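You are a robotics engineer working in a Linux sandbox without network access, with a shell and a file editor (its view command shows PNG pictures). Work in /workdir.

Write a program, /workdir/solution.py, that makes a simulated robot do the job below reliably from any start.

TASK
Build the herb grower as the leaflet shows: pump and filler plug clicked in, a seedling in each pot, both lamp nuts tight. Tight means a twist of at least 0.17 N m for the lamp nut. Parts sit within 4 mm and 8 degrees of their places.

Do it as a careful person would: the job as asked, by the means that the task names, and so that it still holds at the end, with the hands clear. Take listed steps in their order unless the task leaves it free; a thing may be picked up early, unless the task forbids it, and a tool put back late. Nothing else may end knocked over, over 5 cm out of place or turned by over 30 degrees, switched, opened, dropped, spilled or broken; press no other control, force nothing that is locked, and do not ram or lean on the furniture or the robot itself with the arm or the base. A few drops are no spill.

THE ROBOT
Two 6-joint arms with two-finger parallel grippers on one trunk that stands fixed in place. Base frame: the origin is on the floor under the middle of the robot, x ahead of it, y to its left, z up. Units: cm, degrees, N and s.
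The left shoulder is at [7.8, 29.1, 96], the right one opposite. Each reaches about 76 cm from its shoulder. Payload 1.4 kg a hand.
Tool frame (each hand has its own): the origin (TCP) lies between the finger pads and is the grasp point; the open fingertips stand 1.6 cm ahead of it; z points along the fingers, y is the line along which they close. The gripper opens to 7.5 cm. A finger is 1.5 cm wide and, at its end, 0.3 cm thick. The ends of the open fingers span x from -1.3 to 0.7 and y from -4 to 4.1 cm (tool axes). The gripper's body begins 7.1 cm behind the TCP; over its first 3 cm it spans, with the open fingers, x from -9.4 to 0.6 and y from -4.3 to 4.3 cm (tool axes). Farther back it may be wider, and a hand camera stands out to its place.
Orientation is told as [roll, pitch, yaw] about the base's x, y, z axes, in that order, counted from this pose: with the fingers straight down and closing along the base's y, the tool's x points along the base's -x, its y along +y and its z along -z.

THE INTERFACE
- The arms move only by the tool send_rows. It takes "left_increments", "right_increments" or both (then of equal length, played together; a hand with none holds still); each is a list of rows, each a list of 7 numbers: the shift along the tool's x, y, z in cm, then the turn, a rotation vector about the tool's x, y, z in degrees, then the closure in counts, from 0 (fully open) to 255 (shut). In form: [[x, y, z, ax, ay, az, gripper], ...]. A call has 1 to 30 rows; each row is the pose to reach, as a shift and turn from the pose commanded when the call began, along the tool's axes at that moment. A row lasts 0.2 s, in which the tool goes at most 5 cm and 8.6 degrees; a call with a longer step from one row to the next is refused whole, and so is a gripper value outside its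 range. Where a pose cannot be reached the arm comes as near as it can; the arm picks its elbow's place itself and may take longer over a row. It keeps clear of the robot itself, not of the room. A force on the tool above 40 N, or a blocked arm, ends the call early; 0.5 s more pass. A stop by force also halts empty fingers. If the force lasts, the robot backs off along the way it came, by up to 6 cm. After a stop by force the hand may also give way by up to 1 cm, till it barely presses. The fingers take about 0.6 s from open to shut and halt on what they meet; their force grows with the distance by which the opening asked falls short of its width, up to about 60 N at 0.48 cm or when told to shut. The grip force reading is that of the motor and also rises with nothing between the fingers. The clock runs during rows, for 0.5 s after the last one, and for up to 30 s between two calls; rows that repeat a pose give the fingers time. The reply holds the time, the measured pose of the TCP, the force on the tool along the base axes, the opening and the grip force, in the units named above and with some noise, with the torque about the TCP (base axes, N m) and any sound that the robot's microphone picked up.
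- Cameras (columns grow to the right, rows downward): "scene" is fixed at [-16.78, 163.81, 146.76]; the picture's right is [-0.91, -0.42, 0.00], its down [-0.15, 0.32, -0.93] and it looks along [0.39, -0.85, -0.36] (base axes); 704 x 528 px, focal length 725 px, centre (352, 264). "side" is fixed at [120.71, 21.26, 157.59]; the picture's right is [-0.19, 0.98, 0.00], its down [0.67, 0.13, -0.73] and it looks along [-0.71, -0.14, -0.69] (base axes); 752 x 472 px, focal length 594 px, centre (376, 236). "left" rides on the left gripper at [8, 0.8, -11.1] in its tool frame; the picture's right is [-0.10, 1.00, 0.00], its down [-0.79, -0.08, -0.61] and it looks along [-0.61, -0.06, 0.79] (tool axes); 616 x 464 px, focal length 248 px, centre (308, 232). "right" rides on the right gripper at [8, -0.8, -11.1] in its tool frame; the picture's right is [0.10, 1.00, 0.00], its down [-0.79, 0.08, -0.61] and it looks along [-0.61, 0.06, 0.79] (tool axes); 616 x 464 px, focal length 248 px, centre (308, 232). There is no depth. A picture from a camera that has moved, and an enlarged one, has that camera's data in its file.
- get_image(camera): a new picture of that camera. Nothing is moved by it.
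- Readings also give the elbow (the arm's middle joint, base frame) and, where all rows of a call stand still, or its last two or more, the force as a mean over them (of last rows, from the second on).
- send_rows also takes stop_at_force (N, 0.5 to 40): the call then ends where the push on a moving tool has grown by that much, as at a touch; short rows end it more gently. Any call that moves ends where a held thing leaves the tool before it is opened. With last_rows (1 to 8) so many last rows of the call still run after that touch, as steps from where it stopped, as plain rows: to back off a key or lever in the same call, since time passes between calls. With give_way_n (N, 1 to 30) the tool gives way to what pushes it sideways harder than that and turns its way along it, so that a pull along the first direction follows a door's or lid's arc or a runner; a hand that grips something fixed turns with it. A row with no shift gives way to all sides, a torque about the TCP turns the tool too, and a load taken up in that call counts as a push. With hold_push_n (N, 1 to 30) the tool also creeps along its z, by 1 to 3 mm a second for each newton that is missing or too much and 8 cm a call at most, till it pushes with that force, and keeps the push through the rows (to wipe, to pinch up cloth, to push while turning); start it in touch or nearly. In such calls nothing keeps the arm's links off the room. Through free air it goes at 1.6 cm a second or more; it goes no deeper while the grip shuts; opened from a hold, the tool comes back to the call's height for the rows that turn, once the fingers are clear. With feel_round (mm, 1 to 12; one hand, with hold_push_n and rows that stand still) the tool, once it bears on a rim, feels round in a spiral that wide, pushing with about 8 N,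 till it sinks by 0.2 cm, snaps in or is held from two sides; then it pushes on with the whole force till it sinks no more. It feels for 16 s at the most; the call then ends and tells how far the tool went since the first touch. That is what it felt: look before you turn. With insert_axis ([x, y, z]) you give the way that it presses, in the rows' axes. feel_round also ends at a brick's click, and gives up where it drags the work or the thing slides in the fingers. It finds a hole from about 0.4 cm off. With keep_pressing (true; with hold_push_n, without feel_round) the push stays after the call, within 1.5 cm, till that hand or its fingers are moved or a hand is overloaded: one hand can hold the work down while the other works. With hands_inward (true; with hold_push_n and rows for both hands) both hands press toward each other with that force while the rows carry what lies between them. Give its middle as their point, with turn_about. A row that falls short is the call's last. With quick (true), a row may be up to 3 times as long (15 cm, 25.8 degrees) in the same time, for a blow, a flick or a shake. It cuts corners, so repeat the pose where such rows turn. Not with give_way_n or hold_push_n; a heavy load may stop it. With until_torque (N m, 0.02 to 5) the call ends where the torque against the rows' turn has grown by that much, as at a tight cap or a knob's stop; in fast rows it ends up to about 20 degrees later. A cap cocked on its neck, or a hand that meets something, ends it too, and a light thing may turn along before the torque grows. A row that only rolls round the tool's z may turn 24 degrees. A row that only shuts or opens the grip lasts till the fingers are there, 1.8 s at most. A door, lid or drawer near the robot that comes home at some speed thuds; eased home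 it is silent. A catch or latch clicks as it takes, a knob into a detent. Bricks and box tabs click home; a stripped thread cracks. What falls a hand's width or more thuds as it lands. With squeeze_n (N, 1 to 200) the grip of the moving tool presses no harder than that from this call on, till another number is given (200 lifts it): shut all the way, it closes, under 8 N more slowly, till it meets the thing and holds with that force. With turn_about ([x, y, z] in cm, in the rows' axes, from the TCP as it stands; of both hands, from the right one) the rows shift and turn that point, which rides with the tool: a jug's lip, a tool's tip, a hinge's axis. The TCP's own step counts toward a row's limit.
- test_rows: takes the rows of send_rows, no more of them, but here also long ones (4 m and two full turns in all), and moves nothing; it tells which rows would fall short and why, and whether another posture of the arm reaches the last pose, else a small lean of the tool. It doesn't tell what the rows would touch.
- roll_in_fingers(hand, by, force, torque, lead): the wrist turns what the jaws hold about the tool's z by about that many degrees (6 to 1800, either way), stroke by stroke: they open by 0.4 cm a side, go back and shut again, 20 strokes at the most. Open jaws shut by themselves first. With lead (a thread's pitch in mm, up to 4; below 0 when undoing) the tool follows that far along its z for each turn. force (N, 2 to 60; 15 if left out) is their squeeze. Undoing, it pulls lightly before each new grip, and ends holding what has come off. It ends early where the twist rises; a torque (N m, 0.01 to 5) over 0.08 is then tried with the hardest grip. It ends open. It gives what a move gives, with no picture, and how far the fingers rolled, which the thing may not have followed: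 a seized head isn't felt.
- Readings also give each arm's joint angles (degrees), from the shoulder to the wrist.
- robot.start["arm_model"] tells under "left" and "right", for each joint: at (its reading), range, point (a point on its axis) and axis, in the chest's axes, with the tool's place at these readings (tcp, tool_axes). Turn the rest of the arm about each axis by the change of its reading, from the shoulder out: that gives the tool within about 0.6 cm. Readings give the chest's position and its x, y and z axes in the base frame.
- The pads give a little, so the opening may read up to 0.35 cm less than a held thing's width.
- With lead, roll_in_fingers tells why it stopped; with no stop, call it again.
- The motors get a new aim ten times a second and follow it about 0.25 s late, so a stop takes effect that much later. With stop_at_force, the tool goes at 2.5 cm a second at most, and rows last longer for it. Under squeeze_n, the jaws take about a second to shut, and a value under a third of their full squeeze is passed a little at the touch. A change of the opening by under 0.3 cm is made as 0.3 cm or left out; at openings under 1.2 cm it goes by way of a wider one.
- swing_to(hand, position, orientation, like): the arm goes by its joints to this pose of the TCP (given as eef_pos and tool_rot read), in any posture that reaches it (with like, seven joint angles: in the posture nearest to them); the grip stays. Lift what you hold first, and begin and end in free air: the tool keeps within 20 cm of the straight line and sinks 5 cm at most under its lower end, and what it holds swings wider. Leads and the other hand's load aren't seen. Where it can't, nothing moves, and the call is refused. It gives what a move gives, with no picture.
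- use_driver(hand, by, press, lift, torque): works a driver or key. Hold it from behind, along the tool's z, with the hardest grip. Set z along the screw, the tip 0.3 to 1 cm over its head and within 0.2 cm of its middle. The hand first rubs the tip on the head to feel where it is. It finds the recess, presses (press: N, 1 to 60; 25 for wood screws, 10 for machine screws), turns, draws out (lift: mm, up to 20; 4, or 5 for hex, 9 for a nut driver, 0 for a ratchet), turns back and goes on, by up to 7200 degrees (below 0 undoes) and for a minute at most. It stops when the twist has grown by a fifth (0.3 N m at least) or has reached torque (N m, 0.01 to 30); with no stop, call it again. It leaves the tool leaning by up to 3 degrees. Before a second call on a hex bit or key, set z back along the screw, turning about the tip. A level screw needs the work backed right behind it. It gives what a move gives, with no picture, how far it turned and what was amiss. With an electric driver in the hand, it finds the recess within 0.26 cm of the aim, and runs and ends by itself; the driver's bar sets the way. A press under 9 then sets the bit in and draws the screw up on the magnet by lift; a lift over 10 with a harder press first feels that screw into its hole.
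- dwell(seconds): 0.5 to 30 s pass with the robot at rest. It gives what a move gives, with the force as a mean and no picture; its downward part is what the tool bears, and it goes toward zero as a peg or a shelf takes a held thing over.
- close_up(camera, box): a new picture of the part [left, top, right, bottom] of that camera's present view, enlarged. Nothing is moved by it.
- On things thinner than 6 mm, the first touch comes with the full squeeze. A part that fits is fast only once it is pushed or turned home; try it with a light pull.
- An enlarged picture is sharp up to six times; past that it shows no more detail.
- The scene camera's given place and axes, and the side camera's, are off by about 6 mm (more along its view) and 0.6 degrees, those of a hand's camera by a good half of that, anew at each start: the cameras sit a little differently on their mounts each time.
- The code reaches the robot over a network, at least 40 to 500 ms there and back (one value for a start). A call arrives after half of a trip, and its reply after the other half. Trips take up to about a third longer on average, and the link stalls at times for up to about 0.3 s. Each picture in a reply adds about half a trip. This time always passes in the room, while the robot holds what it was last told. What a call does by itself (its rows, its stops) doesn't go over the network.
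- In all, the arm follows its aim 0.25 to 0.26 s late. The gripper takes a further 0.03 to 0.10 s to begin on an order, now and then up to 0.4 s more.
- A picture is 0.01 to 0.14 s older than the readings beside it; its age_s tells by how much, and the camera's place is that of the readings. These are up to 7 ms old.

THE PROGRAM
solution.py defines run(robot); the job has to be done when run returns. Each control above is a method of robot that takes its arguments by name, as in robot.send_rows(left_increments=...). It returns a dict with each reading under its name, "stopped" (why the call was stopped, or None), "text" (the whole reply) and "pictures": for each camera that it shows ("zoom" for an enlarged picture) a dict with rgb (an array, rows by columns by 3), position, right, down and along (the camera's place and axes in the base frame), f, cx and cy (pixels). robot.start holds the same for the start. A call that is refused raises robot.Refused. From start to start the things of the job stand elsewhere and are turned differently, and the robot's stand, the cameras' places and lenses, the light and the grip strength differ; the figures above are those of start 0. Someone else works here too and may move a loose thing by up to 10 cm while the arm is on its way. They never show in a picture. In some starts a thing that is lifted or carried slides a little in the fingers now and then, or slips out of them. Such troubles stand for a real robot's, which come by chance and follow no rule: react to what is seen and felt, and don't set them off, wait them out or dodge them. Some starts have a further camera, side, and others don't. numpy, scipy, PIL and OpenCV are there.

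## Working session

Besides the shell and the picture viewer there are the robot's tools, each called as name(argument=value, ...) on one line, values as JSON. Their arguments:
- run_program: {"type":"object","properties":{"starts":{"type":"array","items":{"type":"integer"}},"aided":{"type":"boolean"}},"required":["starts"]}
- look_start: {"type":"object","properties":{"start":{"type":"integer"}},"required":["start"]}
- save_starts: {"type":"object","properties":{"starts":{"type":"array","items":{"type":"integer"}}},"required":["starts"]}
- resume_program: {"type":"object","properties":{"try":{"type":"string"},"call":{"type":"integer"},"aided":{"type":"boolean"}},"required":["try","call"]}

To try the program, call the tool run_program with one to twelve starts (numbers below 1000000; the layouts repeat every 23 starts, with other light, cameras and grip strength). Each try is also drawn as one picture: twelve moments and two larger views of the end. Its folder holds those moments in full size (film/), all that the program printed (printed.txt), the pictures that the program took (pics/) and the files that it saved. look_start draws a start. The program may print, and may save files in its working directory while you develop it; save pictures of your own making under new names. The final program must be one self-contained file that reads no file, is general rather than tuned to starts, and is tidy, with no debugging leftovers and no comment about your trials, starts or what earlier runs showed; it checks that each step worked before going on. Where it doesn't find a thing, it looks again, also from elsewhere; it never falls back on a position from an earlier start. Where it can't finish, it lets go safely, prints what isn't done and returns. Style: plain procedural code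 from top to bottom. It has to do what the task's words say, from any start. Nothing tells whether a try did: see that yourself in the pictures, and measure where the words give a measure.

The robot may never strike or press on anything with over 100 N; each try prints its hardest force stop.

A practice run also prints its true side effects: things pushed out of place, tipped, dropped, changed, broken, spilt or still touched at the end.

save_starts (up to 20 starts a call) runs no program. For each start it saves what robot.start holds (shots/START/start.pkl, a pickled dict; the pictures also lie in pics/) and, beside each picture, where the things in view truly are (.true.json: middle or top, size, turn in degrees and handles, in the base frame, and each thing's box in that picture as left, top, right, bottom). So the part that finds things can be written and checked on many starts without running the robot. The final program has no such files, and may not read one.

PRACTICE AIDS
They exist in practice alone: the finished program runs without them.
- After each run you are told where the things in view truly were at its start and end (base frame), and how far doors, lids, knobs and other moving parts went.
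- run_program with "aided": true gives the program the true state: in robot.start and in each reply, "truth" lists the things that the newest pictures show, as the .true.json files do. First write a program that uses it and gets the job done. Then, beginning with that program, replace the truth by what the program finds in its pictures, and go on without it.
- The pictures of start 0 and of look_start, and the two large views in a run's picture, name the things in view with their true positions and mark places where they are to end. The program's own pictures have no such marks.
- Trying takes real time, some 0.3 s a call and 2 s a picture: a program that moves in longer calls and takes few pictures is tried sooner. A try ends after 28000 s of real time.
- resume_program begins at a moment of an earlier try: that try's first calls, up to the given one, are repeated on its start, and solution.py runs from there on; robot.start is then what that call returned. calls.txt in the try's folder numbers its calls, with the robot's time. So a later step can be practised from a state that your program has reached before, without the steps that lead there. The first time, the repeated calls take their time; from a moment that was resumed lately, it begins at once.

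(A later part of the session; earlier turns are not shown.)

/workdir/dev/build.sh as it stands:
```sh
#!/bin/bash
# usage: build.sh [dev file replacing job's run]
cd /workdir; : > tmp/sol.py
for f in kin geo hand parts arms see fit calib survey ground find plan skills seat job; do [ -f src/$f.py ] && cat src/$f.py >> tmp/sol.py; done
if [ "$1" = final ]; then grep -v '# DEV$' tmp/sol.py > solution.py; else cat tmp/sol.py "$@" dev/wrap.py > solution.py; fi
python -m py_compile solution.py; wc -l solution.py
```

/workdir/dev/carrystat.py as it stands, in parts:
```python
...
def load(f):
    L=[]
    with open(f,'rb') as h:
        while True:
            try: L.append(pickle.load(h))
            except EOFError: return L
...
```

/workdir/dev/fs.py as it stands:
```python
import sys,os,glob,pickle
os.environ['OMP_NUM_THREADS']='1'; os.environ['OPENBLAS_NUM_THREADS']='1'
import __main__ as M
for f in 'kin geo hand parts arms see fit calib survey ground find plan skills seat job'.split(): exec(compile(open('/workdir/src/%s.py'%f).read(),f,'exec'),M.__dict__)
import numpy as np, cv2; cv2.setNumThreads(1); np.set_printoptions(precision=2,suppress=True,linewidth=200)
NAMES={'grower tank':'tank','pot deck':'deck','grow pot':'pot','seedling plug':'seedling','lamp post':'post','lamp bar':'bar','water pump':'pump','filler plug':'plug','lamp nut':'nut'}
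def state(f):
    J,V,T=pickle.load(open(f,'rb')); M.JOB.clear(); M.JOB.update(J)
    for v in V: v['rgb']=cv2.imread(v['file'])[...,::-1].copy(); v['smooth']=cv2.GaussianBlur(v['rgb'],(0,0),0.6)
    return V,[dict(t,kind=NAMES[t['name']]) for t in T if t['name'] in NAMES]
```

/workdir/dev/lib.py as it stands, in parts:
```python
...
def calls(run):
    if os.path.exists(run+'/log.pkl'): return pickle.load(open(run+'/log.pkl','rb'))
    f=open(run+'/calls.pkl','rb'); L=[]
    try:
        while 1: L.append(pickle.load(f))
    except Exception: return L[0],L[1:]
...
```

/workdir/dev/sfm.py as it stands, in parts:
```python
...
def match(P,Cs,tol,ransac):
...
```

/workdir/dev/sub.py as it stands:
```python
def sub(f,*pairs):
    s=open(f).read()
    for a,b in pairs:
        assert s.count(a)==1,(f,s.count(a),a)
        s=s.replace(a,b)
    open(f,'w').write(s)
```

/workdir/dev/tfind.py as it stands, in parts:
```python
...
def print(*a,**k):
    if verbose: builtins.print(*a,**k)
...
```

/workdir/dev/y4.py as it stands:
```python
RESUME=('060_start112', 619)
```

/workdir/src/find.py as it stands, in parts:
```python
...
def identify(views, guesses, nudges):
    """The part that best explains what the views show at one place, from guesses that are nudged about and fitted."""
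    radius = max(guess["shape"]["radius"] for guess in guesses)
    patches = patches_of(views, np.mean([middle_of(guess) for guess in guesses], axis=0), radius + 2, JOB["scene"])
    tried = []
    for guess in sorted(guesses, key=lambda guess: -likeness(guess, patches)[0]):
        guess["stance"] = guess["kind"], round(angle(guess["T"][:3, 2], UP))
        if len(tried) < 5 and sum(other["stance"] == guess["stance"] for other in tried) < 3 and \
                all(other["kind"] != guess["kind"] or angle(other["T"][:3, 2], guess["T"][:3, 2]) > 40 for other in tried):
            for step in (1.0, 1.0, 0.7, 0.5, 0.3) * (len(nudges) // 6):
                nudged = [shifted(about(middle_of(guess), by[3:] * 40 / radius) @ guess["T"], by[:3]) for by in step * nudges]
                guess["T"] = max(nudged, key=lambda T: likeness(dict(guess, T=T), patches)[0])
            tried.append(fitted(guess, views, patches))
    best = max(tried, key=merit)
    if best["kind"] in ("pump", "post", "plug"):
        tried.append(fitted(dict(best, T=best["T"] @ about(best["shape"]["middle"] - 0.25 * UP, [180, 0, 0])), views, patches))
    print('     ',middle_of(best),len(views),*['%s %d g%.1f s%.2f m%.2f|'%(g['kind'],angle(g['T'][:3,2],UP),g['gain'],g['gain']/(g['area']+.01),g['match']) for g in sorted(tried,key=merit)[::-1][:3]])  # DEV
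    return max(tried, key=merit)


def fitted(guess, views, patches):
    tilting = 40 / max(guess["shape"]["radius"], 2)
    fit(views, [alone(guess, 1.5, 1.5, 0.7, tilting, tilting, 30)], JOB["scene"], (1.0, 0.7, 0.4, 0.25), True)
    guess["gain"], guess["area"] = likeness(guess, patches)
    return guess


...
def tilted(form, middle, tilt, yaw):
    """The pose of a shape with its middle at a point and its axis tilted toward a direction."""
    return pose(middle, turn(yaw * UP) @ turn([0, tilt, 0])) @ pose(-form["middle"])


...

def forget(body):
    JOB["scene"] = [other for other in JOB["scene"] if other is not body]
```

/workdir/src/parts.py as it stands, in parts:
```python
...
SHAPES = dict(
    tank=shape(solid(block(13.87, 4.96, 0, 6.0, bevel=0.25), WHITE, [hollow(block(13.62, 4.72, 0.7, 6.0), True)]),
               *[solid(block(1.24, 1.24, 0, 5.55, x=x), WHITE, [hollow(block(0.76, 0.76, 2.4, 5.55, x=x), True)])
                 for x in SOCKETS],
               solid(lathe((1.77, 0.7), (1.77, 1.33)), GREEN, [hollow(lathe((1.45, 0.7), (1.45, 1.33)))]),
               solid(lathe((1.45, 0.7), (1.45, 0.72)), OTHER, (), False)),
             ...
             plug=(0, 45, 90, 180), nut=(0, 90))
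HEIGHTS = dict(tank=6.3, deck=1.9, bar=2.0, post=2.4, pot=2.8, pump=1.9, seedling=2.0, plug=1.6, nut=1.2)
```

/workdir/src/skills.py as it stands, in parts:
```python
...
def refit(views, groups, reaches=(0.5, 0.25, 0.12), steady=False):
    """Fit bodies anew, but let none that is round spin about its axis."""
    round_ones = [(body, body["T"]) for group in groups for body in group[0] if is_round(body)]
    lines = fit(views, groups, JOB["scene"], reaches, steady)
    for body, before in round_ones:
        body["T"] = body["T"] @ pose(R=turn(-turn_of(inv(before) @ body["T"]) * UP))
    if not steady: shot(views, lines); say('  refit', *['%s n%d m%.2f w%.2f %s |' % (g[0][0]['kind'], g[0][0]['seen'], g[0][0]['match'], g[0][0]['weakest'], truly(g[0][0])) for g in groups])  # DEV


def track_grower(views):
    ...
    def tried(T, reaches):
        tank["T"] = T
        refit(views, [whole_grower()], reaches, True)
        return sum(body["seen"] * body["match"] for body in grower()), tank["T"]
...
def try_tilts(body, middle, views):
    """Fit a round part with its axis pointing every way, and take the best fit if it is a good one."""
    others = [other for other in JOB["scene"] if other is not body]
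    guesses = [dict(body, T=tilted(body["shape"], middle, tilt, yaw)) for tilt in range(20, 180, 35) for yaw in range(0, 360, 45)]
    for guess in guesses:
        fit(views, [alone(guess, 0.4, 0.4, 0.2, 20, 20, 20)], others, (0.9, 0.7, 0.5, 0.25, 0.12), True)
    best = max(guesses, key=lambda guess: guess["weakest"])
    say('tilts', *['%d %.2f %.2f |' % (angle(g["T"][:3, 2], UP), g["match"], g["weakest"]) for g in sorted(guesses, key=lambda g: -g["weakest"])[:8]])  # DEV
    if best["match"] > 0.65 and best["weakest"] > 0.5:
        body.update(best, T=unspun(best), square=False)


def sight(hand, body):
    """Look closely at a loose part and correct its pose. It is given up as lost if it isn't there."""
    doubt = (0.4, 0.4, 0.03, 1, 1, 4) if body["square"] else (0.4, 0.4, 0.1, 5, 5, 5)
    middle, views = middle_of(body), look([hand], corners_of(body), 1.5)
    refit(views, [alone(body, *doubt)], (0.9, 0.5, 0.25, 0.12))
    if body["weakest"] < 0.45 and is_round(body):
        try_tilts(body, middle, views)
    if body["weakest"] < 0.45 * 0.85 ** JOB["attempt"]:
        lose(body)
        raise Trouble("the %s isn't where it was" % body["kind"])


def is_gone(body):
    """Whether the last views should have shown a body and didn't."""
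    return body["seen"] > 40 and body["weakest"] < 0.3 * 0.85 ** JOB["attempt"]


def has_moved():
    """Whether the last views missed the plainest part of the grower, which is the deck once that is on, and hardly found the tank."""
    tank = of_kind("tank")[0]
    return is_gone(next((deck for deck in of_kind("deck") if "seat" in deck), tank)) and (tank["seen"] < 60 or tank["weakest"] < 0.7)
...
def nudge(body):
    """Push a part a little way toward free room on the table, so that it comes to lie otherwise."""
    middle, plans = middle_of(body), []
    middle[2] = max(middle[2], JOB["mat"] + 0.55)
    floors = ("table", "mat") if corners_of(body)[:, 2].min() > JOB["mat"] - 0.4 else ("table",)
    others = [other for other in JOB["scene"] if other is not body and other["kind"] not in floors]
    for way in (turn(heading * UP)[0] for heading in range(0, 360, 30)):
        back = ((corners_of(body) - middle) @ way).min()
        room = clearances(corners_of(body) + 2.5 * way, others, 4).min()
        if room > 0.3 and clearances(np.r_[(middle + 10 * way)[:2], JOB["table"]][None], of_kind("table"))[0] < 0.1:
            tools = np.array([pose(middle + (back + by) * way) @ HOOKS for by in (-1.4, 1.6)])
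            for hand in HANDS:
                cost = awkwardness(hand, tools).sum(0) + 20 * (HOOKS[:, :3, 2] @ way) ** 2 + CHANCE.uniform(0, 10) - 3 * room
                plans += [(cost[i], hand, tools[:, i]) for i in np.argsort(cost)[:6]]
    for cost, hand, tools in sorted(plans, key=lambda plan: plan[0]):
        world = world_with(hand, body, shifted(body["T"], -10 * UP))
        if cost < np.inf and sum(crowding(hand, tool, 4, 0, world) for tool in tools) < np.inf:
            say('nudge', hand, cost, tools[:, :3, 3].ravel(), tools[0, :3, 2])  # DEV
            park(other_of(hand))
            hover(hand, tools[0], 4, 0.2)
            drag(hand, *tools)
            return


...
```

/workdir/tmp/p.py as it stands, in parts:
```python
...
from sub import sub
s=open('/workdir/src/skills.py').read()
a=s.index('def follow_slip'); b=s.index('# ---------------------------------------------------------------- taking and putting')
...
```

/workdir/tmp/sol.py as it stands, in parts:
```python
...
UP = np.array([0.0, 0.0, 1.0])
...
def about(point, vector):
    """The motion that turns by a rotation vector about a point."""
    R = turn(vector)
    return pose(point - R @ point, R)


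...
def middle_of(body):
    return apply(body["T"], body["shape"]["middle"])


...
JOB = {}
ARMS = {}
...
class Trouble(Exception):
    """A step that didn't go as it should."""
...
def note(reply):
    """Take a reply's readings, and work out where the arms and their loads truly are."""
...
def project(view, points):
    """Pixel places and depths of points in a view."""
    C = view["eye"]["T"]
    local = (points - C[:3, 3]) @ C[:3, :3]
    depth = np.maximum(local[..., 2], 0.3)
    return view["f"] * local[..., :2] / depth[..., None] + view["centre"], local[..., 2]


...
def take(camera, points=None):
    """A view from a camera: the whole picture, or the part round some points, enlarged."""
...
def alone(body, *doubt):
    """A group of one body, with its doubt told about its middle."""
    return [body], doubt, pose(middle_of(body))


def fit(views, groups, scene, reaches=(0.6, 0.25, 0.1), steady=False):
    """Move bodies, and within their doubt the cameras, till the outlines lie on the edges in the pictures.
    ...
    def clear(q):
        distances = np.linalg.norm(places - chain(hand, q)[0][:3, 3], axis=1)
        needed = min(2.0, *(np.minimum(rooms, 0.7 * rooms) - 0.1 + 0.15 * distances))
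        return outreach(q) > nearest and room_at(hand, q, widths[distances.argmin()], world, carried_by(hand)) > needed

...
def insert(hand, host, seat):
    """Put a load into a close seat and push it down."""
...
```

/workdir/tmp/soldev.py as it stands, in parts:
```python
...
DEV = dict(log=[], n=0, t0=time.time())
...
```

```bash
cd /workdir && cat dev/replay.py dev/rep.sh; ls runs/068_start189/pics | head -5; ls runs/068_start189/pics | wc -l; df -h . | tail -1; grep -h -B1 -A1 "take post" runs/068_*/log.txt | grep -E "refit post" | cut -c1-120
```

```text
# replays a DEV run up to its first find_parts and stores the state
import sys,os,glob,pickle
os.environ['OMP_NUM_THREADS']='1'; os.environ['OPENBLAS_NUM_THREADS']='1'
d=sys.argv[1]; out='/workdir/tmp/fs/%s.pkl'%os.path.basename(d)
if os.path.exists(out): sys.exit()
exec(open('/workdir/tmp/final_1.py').read()); cv2.setNumThreads(1)
L=[]
with open(d+'/calls.pkl','rb') as h:
    while len(L)<140:
        try: L.append(pickle.load(h))
        except EOFError: break
fs=[f for f in sorted(glob.glob(d+'/pics/*.png'),key=lambda f:int(os.path.basename(f).split('_')[0])) if not os.path.basename(f).startswith('000')]
class R:
    class Refused(Exception): pass
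    start=L[0]; i=1; k=0; last=L[0]
    def send_rows(s,**kw):
        if L[s.i][0]=='send_rows': s.last=L[s.i][2]; s.i+=1
        return s.last
    def swing_to(s,**kw):
        if L[s.i][0]=='swing_to': s.last=L[s.i][2]; s.i+=1
        return s.last
    def get_image(s,camera):
        assert L[s.i][0]=='get_image' and L[s.i][1]['camera']==camera,(d,s.i)
        r=L[s.i][2]; r['pictures'][camera]['rgb']=cv2.imread(fs[s.k])[...,::-1].copy(); s.i+=1; s.k+=1
        return r
_take=take
def take(camera,points=None):
    r=JOB['robot']
    while L[r.i][0] in ('send_rows','swing_to'): r.last=L[r.i][2]; r.i+=1; note(r.last)
    v=_take(camera); v['file']=os.path.abspath(fs[r.k-1]); return v
def find_parts(views):
    pickle.dump(({k:v for k,v in JOB.items() if k not in('robot','reply','views')},[{k:v for k,v in w.items() if k in('f','centre','size','gain','eye','camera','arms','hidden','file')} for w in views],L[0]['truth']),open(out,'wb')); sys.exit()
for p in L[0]['pictures'].values(): p.setdefault('rgb',np.zeros((464,616,3),np.uint8))
begin(R()); get_to_know()
#!/bin/bash
# summary of runs
for d in /workdir/runs/$1_start*; do echo "== $(basename $d) $(tail -1 $d/printed.txt | cut -c1-200) $(grep END $d/log.txt)"; grep -E "TROUBLE|looked|Traceback|Error|thud|crack|grower|REFUSED|STOP|Not done" $d/log.txt | cut -c1-${2:-170} | head -${3:-14}; done
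000_left.json
000_left.png
000_right.json
000_right.png
000_scene.json
648
/dev/vda        252G   18G   64G  22% /
[382 754s]   refit post n189 m0.99 w0.75 err [-0.19  0.07 -0.05] tilt 89.7/90 |
[395 775s]   refit post n194 m0.99 w0.76 err [ 0.15 -0.24 -0.05] tilt 89.9/90 |
[399 787s]   refit post n193 m0.96 w0.59 err [ 0.08 -0.05 -0.05] tilt 89.8/90 |
[426 851s]   refit post n191 m0.99 w0.76 err [-0.2   0.02 -0.05] tilt 89.9/90 |
[441 872s]   refit post n192 m0.88 w0.76 err [-0.05 -0.18 -0.05] tilt 90.0/90 |
[444 877s]   refit post n197 m0.98 w0.60 err [-0.07 -0.07 -0.05] tilt 89.8/90 |
[370 678s]   refit post n182 m0.99 w0.75 err [-0.17  0.19  0.04] tilt 89.9/90 |
[384 698s]   refit post n184 m0.97 w0.76 err [ 0.09 -0.13  0.03] tilt 89.8/90 |
[388 710s]   refit post n198 m0.98 w0.60 err [ 0.11 -0.01  0.04] tilt 89.5/90 |
[415 772s]   refit post n181 m0.99 w0.77 err [-0.15  0.02  0.04] tilt 89.9/90 |
[430 790s]   refit post n182 m0.99 w0.79 err [-0.2   0.22  0.04] tilt 89.9/90 |
[433 793s]   refit post n176 m0.94 w0.59 err [-0.12  0.15  0.04] tilt 89.7/90 |
[407 784s]   refit post n182 m0.99 w0.74 err [-0.14  0.01 -0.13] tilt 89.9/90 |
[420 804s]   refit post n192 m0.90 w0.75 err [-0.04  0.08 -0.15] tilt 89.9/90 |
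[424 816s]   refit post n199 m0.99 w0.61 err [-0.02 -0.01 -0.15] tilt 89.8/90 |
[451 878s]   refit post n191 m0.99 w0.75 err [-0.11 -0.06 -0.14] tilt 89.9/90 |
[464 895s]   refit post n192 m0.98 w0.76 err [ 0.02 -0.02 -0.15] tilt 89.7/90 |
[467 899s]   refit post n178 m0.96 w0.60 err [ 0.05 -0.05 -0.15] tilt 89.5/90 |
[392 702s]   refit post n181 m0.99 w0.75 err [-0.14  0.01 -0.01] tilt 90.1/90 |
[412 740s]   refit post n263 m0.84 w0.69 err [ 0.05 -0.05 -0.02] tilt 89.6/90 |
[426 758s]   refit post n266 m0.87 w0.67 err [-0.01 -0.07 -0.02] tilt 89.7/90 |
[429 768s]   refit post n206 m0.95 w0.76 err [-0.02 -0.01 -0.02] tilt 89.9/90 |
[457 826s]   refit post n180 m0.99 w0.75 err [-0.15 -0.09 -0.  ] tilt 89.8/90 |
[471 842s]   refit post n182 m0.99 w0.76 err [-0.21 -0.11 -0.02] tilt 89.7/90 |
[474 845s]   refit post n175 m0.97 w0.61 err [-0.15 -0.12 -0.02] tilt 89.3/90 |
[409 734s]   refit post n222 m0.95 w0.86 err [ 0.15  0.03 -0.18] tilt 89.7/90 |
[423 754s]   refit post n235 m0.90 w0.50 err [ 0.12 -0.01 -0.21] tilt 90.2/90 |
[427 767s]   refit post n203 m0.90 w0.74 err [-0.11 -0.13 -0.21] tilt 90.4/90 |
[457 831s]   refit post n190 m0.99 w0.81 err [ 0.03  0.02 -0.18] tilt 89.8/90 |
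[472 852s]   refit post n187 m0.99 w0.82 err [-0.01 -0.03 -0.21] tilt 89.7/90 |
[475 857s]   refit post n197 m0.95 w0.55 err [-0.08 -0.09 -0.21] tilt 89.6/90 |
[415 806s]   refit post n230 m0.88 w0.81 err [ 0.12  0.08 -0.15] tilt 89.6/90 |
[431 830s]   refit post n241 m0.80 w0.61 err [-0.01  0.1  -0.18] tilt 90.1/90 |
[435 844s]   refit post n203 m0.97 w0.75 err [ 0.01 -0.09 -0.18] tilt 90.1/90 |
[462 909s]   refit post n190 m0.98 w0.75 err [-0.06 -0.01 -0.17] tilt 89.9/90 |
[476 930s]   refit post n192 m0.98 w0.76 err [-0.07 -0.01 -0.18] tilt 89.8/90 |
[479 935s]   refit post n197 m0.98 w0.59 err [-0.15 -0.06 -0.18] tilt 89.7/90 |
[391 837s]   refit post n190 m0.96 w0.82 err [-0.04  0.05  0.02] tilt 89.6/90 |
[413 892s]   refit post n189 m0.99 w0.79 err [-0.1   0.11  0.01] tilt 89.3/90 |
[430 929s]   refit post n275 m0.71 w0.52 err [-0.06 -0.18  0.  ] tilt 89.6/90 |
[457 998s]   refit post n246 m0.74 w0.60 err [0.09 0.25 0.01] tilt 89.5/90 |
[484 1067s]   refit post n207 m0.92 w0.76 err [ 0.06 -0.27  0.01] tilt 89.8/90 |
[504 1120s]   refit post n212 m0.85 w0.61 err [-2.23  0.13  0.01] tilt 89.9/90 |
[655 1515s]   refit post n212 m0.85 w0.57 err [-1.43  1.55  0.01] tilt 89.9/90 |
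[748 1756s]   refit post n206 m0.88 w0.64 err [-1.44  1.61  0.01] tilt 89.7/90 |
[899 2147s]   refit post n199 m0.86 w0.52 err [-1.59  1.52  0.01] tilt 89.8/90 |
[988 2361s]   refit post n206 m0.87 w0.62 err [-1.48  1.49  0.01] tilt 89.9/90 |
[394 725s]   refit post n186 m0.98 w0.78 err [-0.06  0.04 -0.02] tilt 89.9/90 |
[410 747s]   refit post n187 m0.74 w0.80 err [ 0.02 -0.07 -0.03] tilt 89.5/90 |
[414 760s]   refit post n204 m0.91 w0.72 err [ 0.07 -0.11 -0.03] tilt 89.4/90 |
[447 834s]   refit post n188 m0.99 w0.76 err [-0.18  0.04 -0.03] tilt 89.9/90 |
[461 851s]   refit post n187 m0.98 w0.77 err [-0.14  0.26 -0.03] tilt 89.5/90 |
[464 854s]   refit post n186 m0.96 w0.62 err [-0.05  0.12 -0.03] tilt 89.2/90 |
[373 669s]   refit post n245 m0.91 w0.84 err [ 0.01 -0.04 -0.08] tilt 89.8/90 |
[386 687s]   refit post n237 m0.90 w0.55 err [ 0.07  0.03 -0.08] tilt 89.9/90 |
[391 700s]   refit post n201 m0.94 w0.75 err [-0.1  -0.01 -0.08] tilt 90.1/90 |
[418 766s]   refit post n179 m0.99 w0.78 err [-0.13 -0.19 -0.07] tilt 90.1/90 |
[431 780s]   refit post n182 m0.91 w0.79 err [-0.11  0.02 -0.08] tilt 89.7/90 |
[434 784s]   refit post n194 m0.94 w0.57 err [-0.15 -0.05 -0.08] tilt 89.4/90 |
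[405 701s]   refit post n184 m0.99 w0.77 err [-0.2   0.07 -0.11] tilt 89.9/90 |
[420 721s]   refit post n198 m0.87 w0.80 err [-0.01 -0.04 -0.11] tilt 89.6/90 |
[424 734s]   refit post n206 m0.96 w0.76 err [-0.01 -0.09 -0.11] tilt 89.7/90 |
[456 808s]   refit post n185 m0.99 w0.75 err [-0.17 -0.08 -0.11] tilt 90.1/90 |
[472 826s]   refit post n198 m0.99 w0.77 err [-0.15  0.16 -0.11] tilt 89.3/90 |
[475 829s]   refit post n200 m0.94 w0.58 err [-0.17  0.07 -0.11] tilt 89.2/90 |
[400 684s]   refit post n230 m0.92 w0.82 err [-0.08  0.02 -0.04] tilt 90.1/90 |
[416 705s]   refit post n237 m0.83 w0.73 err [ 0.   -0.07 -0.05] tilt 90.1/90 |
[420 718s]   refit post n194 m0.85 w0.34 err [ 0.68  5.36 -0.05] tilt 90.1/90 |
[435 751s]   refit post n198 m0.96 w0.56 err [ 0.03  0.02 -0.04] tilt 89.9/90 |
[464 814s]   refit post n188 m0.99 w0.75 err [-0.2  -0.05 -0.04] tilt 89.9/90 |
[478 830s]   refit post n194 m0.99 w0.76 err [-0.1   0.06 -0.05] tilt 89.5/90 |
[481 833s]   refit post n193 m0.96 w0.59 err [-0.2   0.02 -0.05] tilt 89.3/90 |
[442 1021s]   refit post n179 m0.99 w0.75 err [ 0.08 -0.21 -0.12] tilt 89.6/90 |
[446 1035s]   refit post n189 m0.97 w0.59 err [ 0.02  0.03 -0.12] tilt 89.7/90 |
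[478 1115s]   refit post n180 m0.99 w0.78 err [-0.17 -0.08 -0.12] tilt 89.8/90 |
[493 1143s]   refit post n185 m0.98 w0.79 err [ 0.01 -0.08 -0.12] tilt 89.9/90 |
[497 1157s]   refit post n185 m0.96 w0.58 err [ 0.01  0.01 -0.12] tilt 89.8/90 |
[526 1239s]   refit post n186 m0.96 w0.59 err [ 0.1   0.07 -0.12] tilt 89.8/90 |
```

```bash
cd /workdir && cat src/see.py | head -120
```

```text
# ---------------------------------------------------------------- taking pictures

def project(view, points):
    """Pixel places and depths of points in a view."""
    C = view["eye"]["T"]
    local = (points - C[:3, 3]) @ C[:3, :3]
    depth = np.maximum(local[..., 2], 0.3)
    return view["f"] * local[..., :2] / depth[..., None] + view["centre"], local[..., 2]


def rays_of(view, pixels):
    flat = (pixels - view["centre"]) / view["f"]
    return unit(np.c_[flat, np.ones(len(flat))]) @ view["eye"]["T"][:3, :3].T


def in_picture(view, pixels, depth, border=3):
    return (depth > 2) & np.all((pixels > border) & (pixels < view["size"] - 1 - border), axis=-1)


def sample(image, pixels):
    pixels = pixels.astype(np.float32)
    return cv2.remap(image, pixels[..., 0], pixels[..., 1], cv2.INTER_LINEAR, borderMode=cv2.BORDER_REPLICATE)


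def ramp(values, nought, full):
    return np.clip((values - nought) / (full - nought), 0, 1)


def colours_of(rgb, strict=False):
    """How well pixels, times their camera's gain, suit each of the named colours, from 0 to 1, along a last axis.

    Black and brown run together at edges. For whole faces they can be strictly told apart."""
    r, g, b = np.moveaxis(np.log(rgb + np.float32(12)), -1, 0)
    light = (r + g + b) / 3 - 0.25 * strict * ramp(r - g, 0.22, 0.3)
    leaf = ramp(g - r, 0.05, 0.2) * ramp(g - b, 0.08, 0.25)
    blue = ramp(b - r, 0.3, 0.6) * ramp(b - g, 0.12, 0.3)
    plain = (1 - leaf) * (1 - blue)
    ruddy, apart = ramp(r - g, 0.12, 0.26), 0.8 if strict else 0.3
    dark = np.maximum(plain * ramp(light, 4.45, 4.0), ramp(light, 3.6, 3.2))
    return np.stack([dark * (1 - apart * ruddy),
                     dark * (1 - apart * (1 - ruddy)),
                     leaf * ramp(b - r, -0.5, -0.25),
                     blue,
                     plain * ramp(light, 4.2, 4.7) * ramp(b - r, -0.26, -0.13),
                     plain * ramp(light, 3.8, 4.2) * ramp(b - r, -0.36, -0.16),
                     plain * ramp(light, 3.9, 4.3) * ramp(b - r, -0.13, -0.28),
                     np.ones_like(light)], axis=-1)


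def covered_by(view, bodies):
    """The part of a picture that these bodies cover, with a rim round it."""
    u, v = np.meshgrid(np.arange(3.5, view["size"][0], 8), np.arange(3.5, view["size"][1], 8))
    who = cast(view["eye"]["T"][:3, 3], rays_of(view, np.c_[u.ravel(), v.ravel()]), bodies)[1].reshape(u.shape)
    return cv2.resize(cv2.dilate((who >= 0).astype(np.uint8), np.ones((3, 3))), tuple(view["size"].tolist())) > 0


def camera_now(camera):
    """A camera as it stands, without a picture."""
    lens = JOB["lenses"][camera]
    if camera in HANDS:
        return dict(lens, eye=dict(T=ARMS[camera]["T"] @ ARMS[camera]["mount"] @ seat_of(camera), doubt=(0.08, 0.1)))
    return dict(lens, eye=dict(T=lens["T"], doubt=(0.2, 0.06)))


def take(camera, points=None):
    """A view from a camera: the whole picture, or the part round some points, enlarged."""
    view = dict(camera_now(camera), camera=camera)
    if points is None:
        picture = JOB["robot"].get_image(camera=camera)["pictures"][camera]
    else:
        pixels = np.clip(project(view, points)[0], 0, view["size"])
        half = np.clip((np.ptp(pixels, axis=0) / view["size"]).max(), 1 / 6, 1) * view["size"] / 2
        middle = np.clip((pixels.min(0) + pixels.max(0)) / 2, half, view["size"] - half)
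        box = np.round(np.r_[middle - half, middle + half]).astype(int).tolist()
        picture = JOB["robot"].close_up(camera=camera, box=box)["pictures"]["zoom"]
    view.update(lens_of(picture), rgb=picture["rgb"], arms=robot_bodies("left") + robot_bodies("right"))
    if camera in HANDS:
        arm = ARMS[camera]
        view.update(q=arm["q"], way=arm["way"], read=camera_read(picture))
        view["eye"]["T"] = arm["mend"] @ view["read"] @ seat_of(camera)
    view.update(hidden=covered_by(view, view["arms"]), smooth=cv2.GaussianBlur(view["rgb"], (0, 0), 0.6))
    return view
```

```bash
cd /workdir/dev && python - <<'E'
from sub import sub
sub('/workdir/src/parts.py',('''HEIGHTS = dict(tank=6.3, deck=1.9, bar=2.0, post=2.4, pot=2.8, pump=1.9, seedling=2.0, plug=1.6, nut=1.2)
''','''HEIGHTS = dict(tank=6.3, deck=1.9, bar=2.0, post=2.4, pot=2.8, pump=1.9, seedling=2.0, plug=1.6, nut=1.2)

# The heights about which some parts can be turned end for end and still look much the same.
WAISTS = dict(pump=1.98, post=7.48, plug=1.05)
'''))
sub('/workdir/src/find.py',('''    if best["kind"] in ("pump", "post", "plug"):
        tried.append(fitted(dict(best, T=best["T"] @ about(best["shape"]["middle"] - 0.25 * UP, [180, 0, 0])), views, patches))
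''','''    if best["kind"] in WAISTS:
        tried.append(fitted(end_for_end(best), views, patches))
'''),('''def fitted(guess, views, patches):''','''def end_for_end(body):
    return dict(body, T=body["T"] @ about(WAISTS[body["kind"]] * UP, [180, 0, 0]))


def fitted(guess, views, patches):'''))
sub('/workdir/src/skills.py',('''        raise Trouble("the %s isn't where it was" % body["kind"])


def is_gone''','''        raise Trouble("the %s isn't where it was" % body["kind"])
    if body["kind"] == "post":
        guess = end_for_end(body)
        fit(views, [alone(guess, *doubt)], all_but(body), (0.5, 0.25, 0.12), True)
        say('ends', body["match"], guess["match"])  # DEV
        if guess["match"] > body["match"] + 0.04:
            body.update(guess)
            raise Trouble("the post lies the other way round")


def is_gone'''),('''    others = [other for other in JOB["scene"] if other is not body]
    guesses = [dict(body, T=tilted''','''    guesses = [dict(body, T=tilted'''),('''20, 20, 20)], others, (0.9''','''20, 20, 20)], all_but(body), (0.9'''),
('''    others = [other for other in JOB["scene"] if other is not body and other["kind"] not in floors]''','''    others = [other for other in all_but(body) if other["kind"] not in floors]'''))
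sub('/workdir/src/find.py',('''def forget(body):
    JOB["scene"] = [other for other in JOB["scene"] if other is not body]''','''def all_but(body):
    return [other for other in JOB["scene"] if other is not body]


def forget(body):
    JOB["scene"] = all_but(body)'''))
E
grep -n "is not body" /workdir/src/*.py | cut -c1-160
cat > /workdir/dev/t50.py <<'E'
# end-for-end test on all stored close looks at lying posts
import sys,re; sys.path.insert(0,'/workdir/dev')
from fs import *
say=lambda *a:0; shot=lambda *a:0; truly=lambda *a:''
for d in sys.argv[1:]:
    L=[]
    with open(d+'/calls.pkl','rb') as h:
        while 1:
            try: L.append(pickle.load(h))
            except EOFError: break
    fs=[f for f in sorted(glob.glob(d+'/pics/*.png'),key=lambda f:int(os.path.basename(f).split('_')[0])) if not os.path.basename(f).startswith('000')]
    idx={}; k=0
    for i,c in enumerate(L):
        if i and c[2]['pictures']: idx[i]=k; k+=len(c[2]['pictures'])
    S=sorted(int(re.findall(r'\d+',os.path.basename(f))[0]) for f in glob.glob(d+'/state_*.pkl'))
    out=[]
    for line in open(d+'/log.txt'):
        m=re.match(r'\[(\d+) \d+s\]   refit post n\d+ m(\S+) w\S+ err \[(.*?)\] tilt \S+/90 \|$',line.strip())
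        if not m: continue
        n=int(m.group(1))
        J,A=pickle.load(open(d+'/state_%d.pkl'%max(s for s in S if s<=n),'rb')); JOB.clear(); JOB.update(J,reply={'time':0}); ARMS.update(A)
        for i in range(max(s for s in S if s<=n),n):
            if L[i][0] in('send_rows','swing_to'): note(L[i][2])
        cam=L[n][1]['camera']
        if ARMS[cam]['width']<1.6: continue
        class R:
            def close_up(s,**kw):
                r=L[n][2]; r['pictures']['zoom']['rgb']=cv2.imread(fs[idx[n]])[...,::-1].copy(); return r
        JOB['robot']=R()
        for a in ARMS.values(): a['load']=None
        v=take(cam,np.array([[30.,0,80]]))
        T=[t for t in L[n][2]['truth'] if t['name']=='lamp post' and t['tilt']==90]
        t=min(T,key=lambda t:np.linalg.norm(project(v,np.array(t['centre']))[0]-v['size']/2))
        JOB['scene']=[b for b in JOB['scene'] if b['kind']!='post' or math.dist(middle_of(b),t['centre'])>2.6 and 'seat' in b]
        mid=np.array(t['centre'])+np.array(m.group(3).split(),float)
        G=[]
        for yaw in range(0,360,10):
            g=dict(kind='post',shape=SHAPES['post'],T=tilted(SHAPES['post'],mid,90,yaw))
            fit([v],[alone(g,.2,.2,.03,1,1,8)],JOB['scene'],(0.9,0.5,0.25,0.12),True); G.append(g)
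        g=max(G,key=lambda g:g['match']*min(1,g['seen']/150)); o=end_for_end(g)
        fit([v],[alone(o,.4,.4,.03,1,1,4)],JOB['scene'],(0.5,0.25,0.12),True)
        out.append('%d:%s %.2f/%.2f%s'%(n,m.group(2),g['match'],o['match'],'!!' if o['match']>g['match']+0.04 else ''))
    print(d,*out,flush=True)
E
cd /workdir; (timeout 560 python dev/t50.py runs/068_start18[0-9] > tmp/a.txt 2>&1 &  timeout 560 python dev/t50.py runs/068_start19* > tmp/b.txt 2>&1; wait); cat tmp/a.txt tmp/b.txt
```

```text
/workdir/src/find.py:211:    return [other for other in JOB["scene"] if other is not body]
/workdir/src/fit.py:33:    bodies = [body] + [other for other in scene if other is not body] + view["arms"]
/workdir/src/plan.py:265:        others = [one for one in JOB["scene"] if one is not body and one["kind"] not in ("table", floor)]
runs/068_start180 382:0.99 0.99/0.99 395:0.99 0.99/0.99 399:0.96 0.96/0.99 426:0.99 0.99/0.99 441:0.88 0.91/0.88 444:0.98 0.99/0.99
runs/068_start184 370:0.99 0.99/0.99 384:0.97 0.99/0.98 388:0.98 0.98/0.99 415:0.99 0.99/0.99 430:0.99 0.99/0.99 433:0.94 0.94/0.99!!
runs/068_start185 407:0.99 0.99/0.98 420:0.90 0.90/0.88 424:0.99 0.99/0.99 451:0.99 0.99/0.98 464:0.98 0.99/0.99 467:0.96 0.97/0.98
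runs/068_start186 392:0.99 0.99/0.99 408:0.96 0.95/0.90 412:0.84 0.84/0.84 426:0.87 0.88/0.88 429:0.95 0.95/0.92 457:0.99 0.99/0.99 471:0.99 0.99/0.97 474:0.97 0.98/0.99
runs/068_start187 409:0.95 0.94/0.94 423:0.90 0.90/0.85 427:0.90 0.92/0.94 457:0.99 0.99/0.99 472:0.99 0.99/0.98 475:0.95 0.94/0.99!!
runs/068_start188 415:0.88 0.85/0.80 431:0.80 0.83/0.76 435:0.97 0.97/0.93 462:0.98 0.99/0.98 476:0.98 0.98/0.99 479:0.98 0.99/0.99
runs/068_start189 391:0.96 0.56/0.61!! 410:0.99 0.62/0.59 413:0.99 0.99/0.99 427:0.99 0.99/0.99 430:0.71 0.70/0.69 457:0.74 0.76/0.56 471:0.68 0.84/0.76 484:0.92 0.93/0.91 504:0.85 0.86/0.98!! 652:0.86 0.86/0.98!! 655:0.85 0.86/0.98!! 744:0.87 0.88/0.99!! 748:0.88 0.88/0.99!! 895:0.87 0.87/0.99!! 899:0.86 0.86/0.99!! 984:0.86 0.86/0.99!! 988:0.87 0.84/0.96!! 1073:0.88 0.87/0.98!!
runs/068_start190 394:0.98 0.98/0.97 410:0.74 0.75/0.71 414:0.91 0.93/0.92 447:0.99 0.99/0.98 461:0.98 0.98/0.98 464:0.96 0.97/0.98
runs/068_start191 373:0.91 0.91/0.76 386:0.90 0.90/0.79 391:0.94 0.93/0.93 418:0.99 0.99/0.99 431:0.91 0.92/0.88 434:0.94 0.96/0.99
runs/068_start192 405:0.99 0.99/0.99 420:0.87 0.95/0.82 424:0.96 0.96/0.98 456:0.99 0.99/0.99 472:0.99 0.99/0.98 475:0.94 0.94/0.99!!
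runs/068_start193 400:0.92 0.93/0.86 416:0.83 0.85/0.81 420:0.85 0.84/0.87 435:0.96 0.97/0.99 464:0.99 0.99/0.99 478:0.99 0.99/0.99 481:0.96 0.97/0.98
runs/068_start194 429:0.99 0.99/0.99 442:0.99 0.99/0.93 446:0.97 0.97/0.99 478:0.99 0.99/0.98 493:0.98 0.99/0.99 497:0.96 0.97/0.99 526:0.96 0.96/0.99
```

```bash
cd /workdir && python - <<'E'
import cv2,numpy as np
F=['068_start180/f0382','068_start180/f0395','068_start180/f0399','068_start184/f0433','068_start187/f0475','068_start186/f0412']
I=[cv2.resize(cv2.imread('runs/%s.jpg'%f),(513,386)) for f in F]
cv2.imwrite('tmp/m.png',np.vstack([np.hstack(I[:3]),np.hstack(I[3:])]))
E
```

```text
(no output)
```

View /workdir/tmp/m.png

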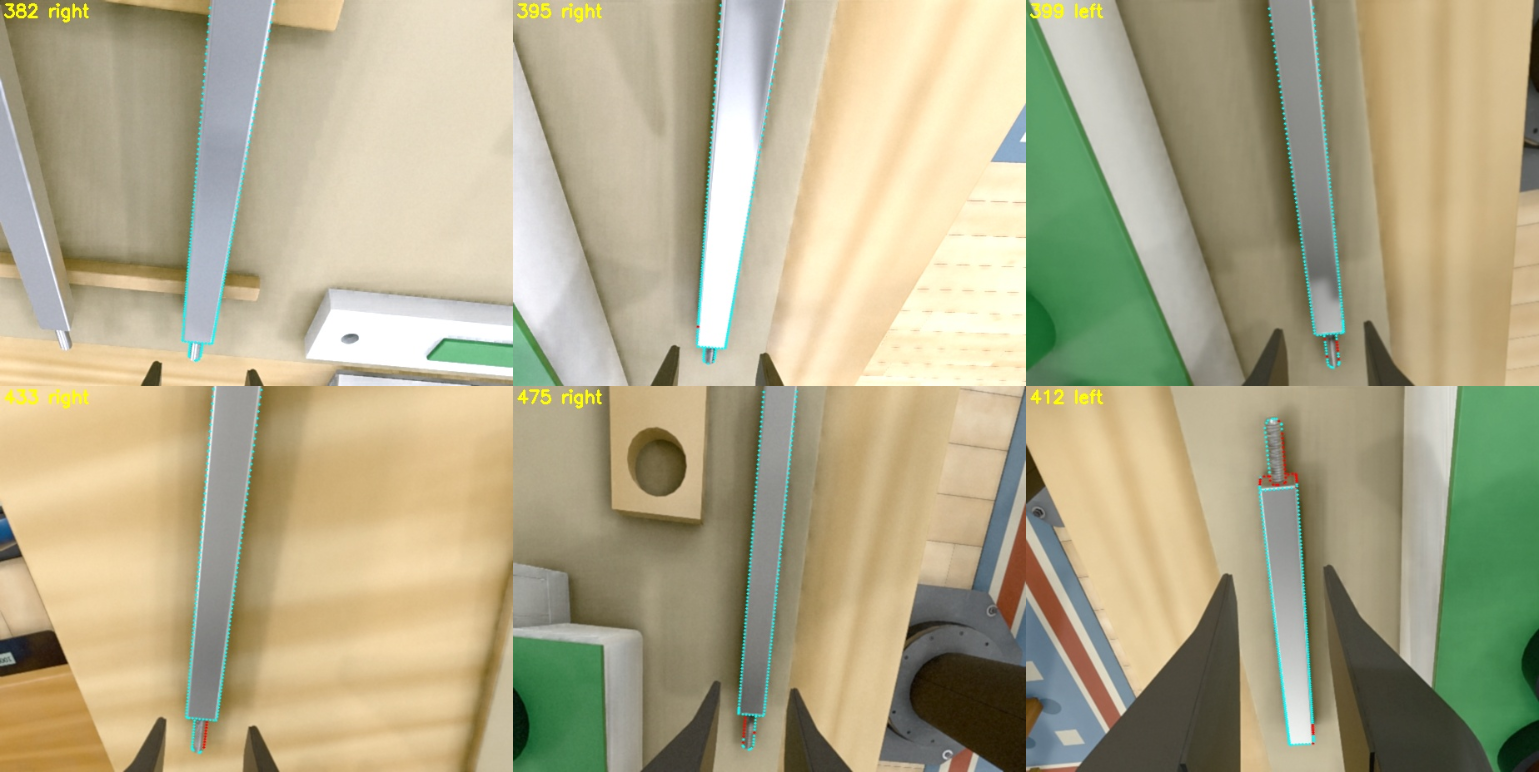

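```bash
cd /workdir && python - <<'E'
s=open('dev/t50.py').read()
a=s.index("        G=[]"); b=s.index("    print(d,")
s=s[:a]+'''        G=[]
        for yaw in range(0,360,10):
            g=dict(kind='post',shape=SHAPES['post'],T=tilted(SHAPES['post'],mid,90,yaw))
            fit([v],[alone(g,.2,.2,.03,1,1,8)],JOB['scene'],(0.9,0.5,0.25,0.12),True); G.append(g)
        g=max(G,key=lambda g:g['match']*min(1,g['seen']/150)-0.2*math.dist(middle_of(g),mid)); o=end_for_end(g); r=[]
        for b in (g,o):
            ls=fit([v],[alone(b,.4,.4,.03,1,1,4)],JOB['scene'],(0.25,0.12),True)
            off=np.concatenate([l['off'][l['local'][:,2]>15.2] for l in ls]+[[]]); r.append('%d/%d'%((off<3.5).sum(),len(off)))
        out.append('%d:%s %s|'%(n,*r))
'''+s[b:]
open('dev/t50.py','w').write(s)
E
(timeout 560 python dev/t50.py runs/068_start* > tmp/a.txt 2>&1 &  timeout 560 python dev/t50.py runs/067_start* > tmp/b.txt 2>&1; wait); cat tmp/a.txt tmp/b.txt
```

```text
runs/068_start180 382:19/19 0/0| 395:17/17 0/0| 399:20/26 0/0| 426:17/17 0/0| 441:20/20 0/0| 444:25/25 0/0|
runs/068_start184 370:17/17 0/0| 384:17/17 0/0| 388:23/25 0/0| 415:21/21 0/0| 430:19/19 0/0| 433:16/26 0/0|
runs/068_start185 407:18/18 0/0| 420:17/18 0/0| 424:23/25 0/0| 451:16/16 0/0| 464:15/15 0/0| 467:22/27 0/0|
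runs/068_start186 392:21/21 0/0| 408:19/19 0/0| 412:21/30 0/17| 426:21/28 3/16| 429:18/23 2/15| 457:21/21 0/0| 471:19/19 0/0| 474:23/26 0/0|
runs/068_start187 409:8/8 0/0| 423:3/3 0/9| 427:15/25 0/10| 457:17/17 0/0| 472:15/15 0/0| 475:17/24 0/0|
runs/068_start188 415:7/7 0/2| 431:6/6 0/4| 435:20/24 0/12| 462:18/18 0/0| 476:20/21 0/0| 479:24/26 0/0|
runs/068_start189 391:17/17 0/0| 410:15/15 0/0| 413:19/19 0/0| 427:17/17 0/0| 430:18/31 0/7| 457:5/5 0/9| 471:2/5 0/3| 484:19/25 0/14| 504:0/25 11/12| 652:0/25 0/0| 655:0/26 12/12| 744:0/23 8/8| 748:0/24 4/5| 895:0/25 0/0| 899:0/26 0/0| 984:0/25 0/0| 988:0/26 2/4| 1073:0/25 0/0|
runs/068_start190 394:18/18 0/0| 410:15/15 0/0| 414:15/24 0/14| 447:18/18 0/0| 461:19/19 0/0| 464:22/26 0/0|
runs/068_start191 373:4/4 0/26| 386:4/4 0/24| 391:21/24 0/12| 418:15/15 0/0| 431:17/17 0/0| 434:15/24 0/0|
runs/068_start192 405:19/19 0/0| 420:14/14 0/0| 424:18/23 0/2| 456:16/16 0/0| 472:19/19 0/0| 475:19/24 0/0|
runs/068_start193 400:8/8 0/0| 416:6/6 0/3| 420:12/25 0/0| 435:19/24 0/0| 464:20/20 0/0| 478:17/17 0/0| 481:21/26 0/0|
runs/068_start194 429:20/20 0/0| 442:21/21 0/0| 446:22/26 0/0| 478:21/21 0/0| 493:17/17 0/0| 497:23/26 0/0| 526:21/26 0/0|
runs/067_start162 390:20/20 0/0| 403:18/18 0/0| 407:23/29 2/2| 435:19/19 0/0| 450:18/18 0/0| 453:25/26 0/0|
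runs/067_start167 389:21/21 0/0| 402:15/15 0/0| 405:21/26 0/0| 435:17/17 0/0| 448:15/16 0/0| 451:23/24 0/0|
runs/067_start168 376:16/16 0/0| 392:10/11 0/0| 396:20/25 0/0| 424:20/20 0/0| 438:17/17 0/0| 441:18/25 0/0|
runs/067_start170 400:21/21 0/0| 417:16/16 0/0| 421:26/27 0/0| 448:17/17 0/0| 461:20/20 0/0| 464:20/28 0/0|
runs/067_start171 395:20/20 0/0| 411:17/17 0/0| 415:21/26 0/0| 442:20/20 0/0| 459:18/18 0/0| 462:20/26 0/0|
runs/067_start172 410:9/9 0/22| 425:7/7 0/23| 429:21/24 0/10| 456:20/20 0/0| 471:18/18 0/0| 474:26/27 0/0|
runs/067_start175 372:20/20 0/0| 388:20/20 0/0| 392:18/24 0/0| 419:19/19 0/0| 435:20/20 0/0| 438:18/26 0/0|
runs/067_start177 395:19/19 0/0| 409:15/15 0/0| 413:26/26 0/0| 440:15/15 0/0| 454:18/18 0/0| 457:20/27 0/0|
runs/067_start180
runs/067_start181 411:14/14 0/0| 433:18/18 0/0| 446:17/17 0/0| 450:18/31 0/5| 484:19/19 0/0| 498:17/17 0/0| 502:24/26 0/0|
runs/067_start182 390:18/18 0/0| 405:19/19 0/0| 408:26/26 0/0| 434:20/20 0/0| 449:20/20 0/0| 452:22/26 0/2|
runs/067_start183 415:9/9 0/0| 430:5/5 0/0| 434:18/24 0/13| 461:19/19 0/0| 475:18/19 0/0| 478:20/26 0/0|
```

```bash
cd /workdir/dev && python - <<'E'
from sub import sub
sub('/workdir/src/skills.py',('''    if body["kind"] == "post":
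        guess = end_for_end(body)
        fit(views, [alone(guess, *doubt)], all_but(body), (0.5, 0.25, 0.12), True)
        say('ends', body["match"], guess["match"])  # DEV
        if guess["match"] > body["match"] + 0.04:
            body.update(guess)
            raise Trouble("the post lies the other way round")
''','''    if body["kind"] == "post" and lacks_stud(lines):
        body.update(end_for_end(body))
        raise Trouble("the post's stud is at its other end")
'''),('''    refit(views, [alone(body, *doubt)], (0.9, 0.5, 0.25, 0.12))
''','''    lines = refit(views, [alone(body, *doubt)], (0.9, 0.5, 0.25, 0.12))
'''),('''def sight(hand, body):''','''def lacks_stud(lines):
    """Whether a post's fitted outline has its stud in view and finds no edges there."""
    found = [off < 3.5 for line in lines for off in line["off"][line["local"][:, 2] > 15.2]]
    return len(found) > 7 and np.mean(found) < 0.2


def sight(hand, body):'''),('''for g in groups])  # DEV
''','''for g in groups])  # DEV
    return lines
'''))
E
cd /workdir; cat dev/tfind.py | head -30; ls tmp/fs | wc -l; (timeout 570 python dev/tfind.py $(ls tmp/fs/*.pkl | awk 'NR%4==0') > tmp/a.txt 2>&1 & timeout 570 python dev/tfind.py $(ls tmp/fs/*.pkl | awk 'NR%4==1') > tmp/b.txt 2>&1; wait); cat tmp/a.txt tmp/b.txt | cut -c1-200
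```

```text
import sys; sys.path.insert(0,'/workdir/dev')
from fs import *
import builtins,time
verbose=os.environ.get('V')
def print(*a,**k):
    if verbose: builtins.print(*a,**k)
for a in sys.argv[1:]:
    f,_,g=a.partition(':'); V,T=state(f); t0=time.process_time()
    for v in V: v['gain']=v['gain']*np.float32(g or 1)
    find_parts(V); o=[]
    for t in T:
        L=of_kind(t['kind'])
        b=L and min(L,key=lambda b:math.dist(middle_of(b),t['centre']))
        if not b or math.dist(middle_of(b),t['centre'])>3: o.append('MISS '+t['kind'])
        elif math.dist(middle_of(b),t['centre'])>.45 or abs(angle(b['T'][:3,2],UP)-t['tilt'])>10 and t['kind']!='nut' or b['match']<.6 and t['kind']!='post': o.append('off %s %.1f %d/%d m%.2f'%(t['kind'],math.dist(middle_of(b),t['centre']),angle(b['T'][:3,2],UP),t['tilt'],b['match']))
    builtins.print(os.path.basename(a),'%.0fs'%(time.process_time()-t0),missing(COUNTS),*o,flush=True)
72
050_start25.pkl 33s []
050_start38.pkl 38s []
050_start44.pkl 32s []
051_start31.pkl 42s []
051_start35.pkl 37s []
051_start69.pkl 31s []
053_start103.pkl 34s []
053_start107.pkl 25s []
053_start111.pkl 26s []
060_start115.pkl 28s []
060_start119.pkl 29s []
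060_start123.pkl 25s []
064_start127.pkl 28s []
064_start131.pkl 31s []
064_start143.pkl 26s []
067_start170.pkl 24s []
067_start177.pkl 26s []
050_start22.pkl 34s []
050_start26.pkl 34s []
050_start39.pkl 36s []
051_start27.pkl 34s []
051_start32.pkl 32s []
051_start37.pkl 34s []
053_start100.pkl 35s []
053_start104.pkl 32s []
053_start108.pkl 29s []
060_start112.pkl 27s []
060_start116.pkl 29s []
060_start120.pkl 25s []
064_start124.pkl 32s []
064_start128.pkl 31s []
064_start132.pkl 31s []
067_start162.pkl 24s []
067_start171.pkl 26s []
```

```bash
cd /workdir && echo "RESUME=('068_start189', 640)" > dev/y4.py && dev/build.sh dev/y4.py && grep -n "^\[640" runs/068_start189/log.txt
```

```text
2696 solution.py
589:[640 1470s]  pressed 7 [-0.37 -0.32 -2.24 -1.41  3.28 -1.59] [-1.6  0.1  6.6] True
590:[640 1470s] TROUBLE the post doesn't go into its seat
592:[640 1470s] kept STEP
```

resume_program(try="068_start189", call=640, aided=true)

```text
start 189: the program ran to its end; ended at 2435 s after 446 calls; force stops 0; side effects: none; picture: runs/069_start189/film.png
truly, at the start (base frame, cm): grower tank middle [35.0, 45.6, 77.9], turned -45.0 degrees; pot deck middle [24.7, 73.5, 76.4], turned -45.0 degrees; grow pot middle [-2.8, 66.7, 77.0], turned 30.0 degrees; seedling plug middle [41.3, 22.5, 78.2], turned -148.0 degrees; grow pot middle [17.9, 66.7, 77.0], turned 70.0 degrees; seedling plug middle [70.0, 13.4, 77.3], turned -148.0 degrees; grow pot middle [20.3, 38.4, 76.1], turned -172.0 degrees; seedling plug middle [74.3, 23.1, 77.3], turned 11.0 degrees; grow pot middle [11.7, 52.6, 77.0], turned -105.0 degrees; seedling plug middle [66.9, 19.9, 78.2], turned -131.0 degrees; lamp post middle [62.3, 30.5, 76.4], turned -45.0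 degrees; lamp post middle [66.9, 25.9, 76.4], turned -45.0 degrees; lamp bar middle [50.8, 50.8, 75.7], turned -45.0 degrees; water pump middle [-2.1, 78.1, 75.3], turned 124.0 degrees; filler plug middle [7.8, 63.9, 75.8], turned 21.0 degrees; lamp nut middle [57.0, 32.0, 75.5], turned -125.0 degrees
truly, at the end (base frame, cm): grower tank middle [35.0, 45.5, 77.9], turned -46.0 degrees; pot deck middle [35.0, 45.5, 81.7], turned -46.0 degrees; grow pot middle [38.6, 41.7, 80.2], turned -169.0 degrees; seedling plug middle [27.7, 53.0, 81.8], turned 179.0 degrees; grow pot middle [27.6, 53.1, 80.2], turned -109.0 degrees; seedling plug middle [38.6, 41.8, 81.8], turned -21.0 degrees; grow pot middle [31.3, 49.3, 80.2], turned -59.0 degrees; seedling plug middle [42.4, 37.9, 81.8], turned 93.0 degrees; grow pot middle [42.4, 37.9, 80.2], turned 172.0 degrees; seedling plug middle [31.3, 49.3, 81.8], turned -25.0 degrees; lamp post middle [24.4, 56.4, 85.9], turned 40.0 degrees; lamp post middle [45.6, 34.6, 85.9], turned -51.0 degrees; lamp bar middle [35.1, 45.6, 93.1], turned -46.0 degrees; water pump middle [35.0, 45.5, 77.9], turned -134.0 degrees; filler plug middle [35.0, 45.5, 83.6], turned -99.0 degrees; lamp nut middle [24.4, 56.4, 94.2], turned -20.0 degrees
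real 1849 s, cpu 98 s, 200 MB
```

```bash
cd /workdir && grep -E "TROUBLE|take |END|Done|looked" runs/069_start189/log.txt | cut -c1-170
```

```text
[652 1494s] take post left 59.64 [34.6  60.77 75.61] tilt 90 tool [-0.04  0.08 -1.  ] rest [17.92 67.04 75.61]
[671 1542s] take post left 43.2 [ 9.39 65.14 75.61] tilt 89 tool [ 0.62  0.13 -0.77] rest False
[701 1602s] take bar left 19.46 [50.66 50.66 75.7 ] tilt 0 tool [ 0. -0. -1.] rest False
[812 1824s] take nut left 21.85 [56.92 31.95 75.52] tilt 0 tool [ 0.2  -0.61 -0.77] rest False
[895 1996s] TROUBLE the nut doesn't go into its seat
[988 2199s] take nut left 22.05 [55.37 10.44 75.52] tilt 0 tool [ 0.37 -0.52 -0.77] rest False
Done: the grower is built, and the twist on its nuts read 0.41 and 0.43 N m.
[1084 2434s] END 0
```

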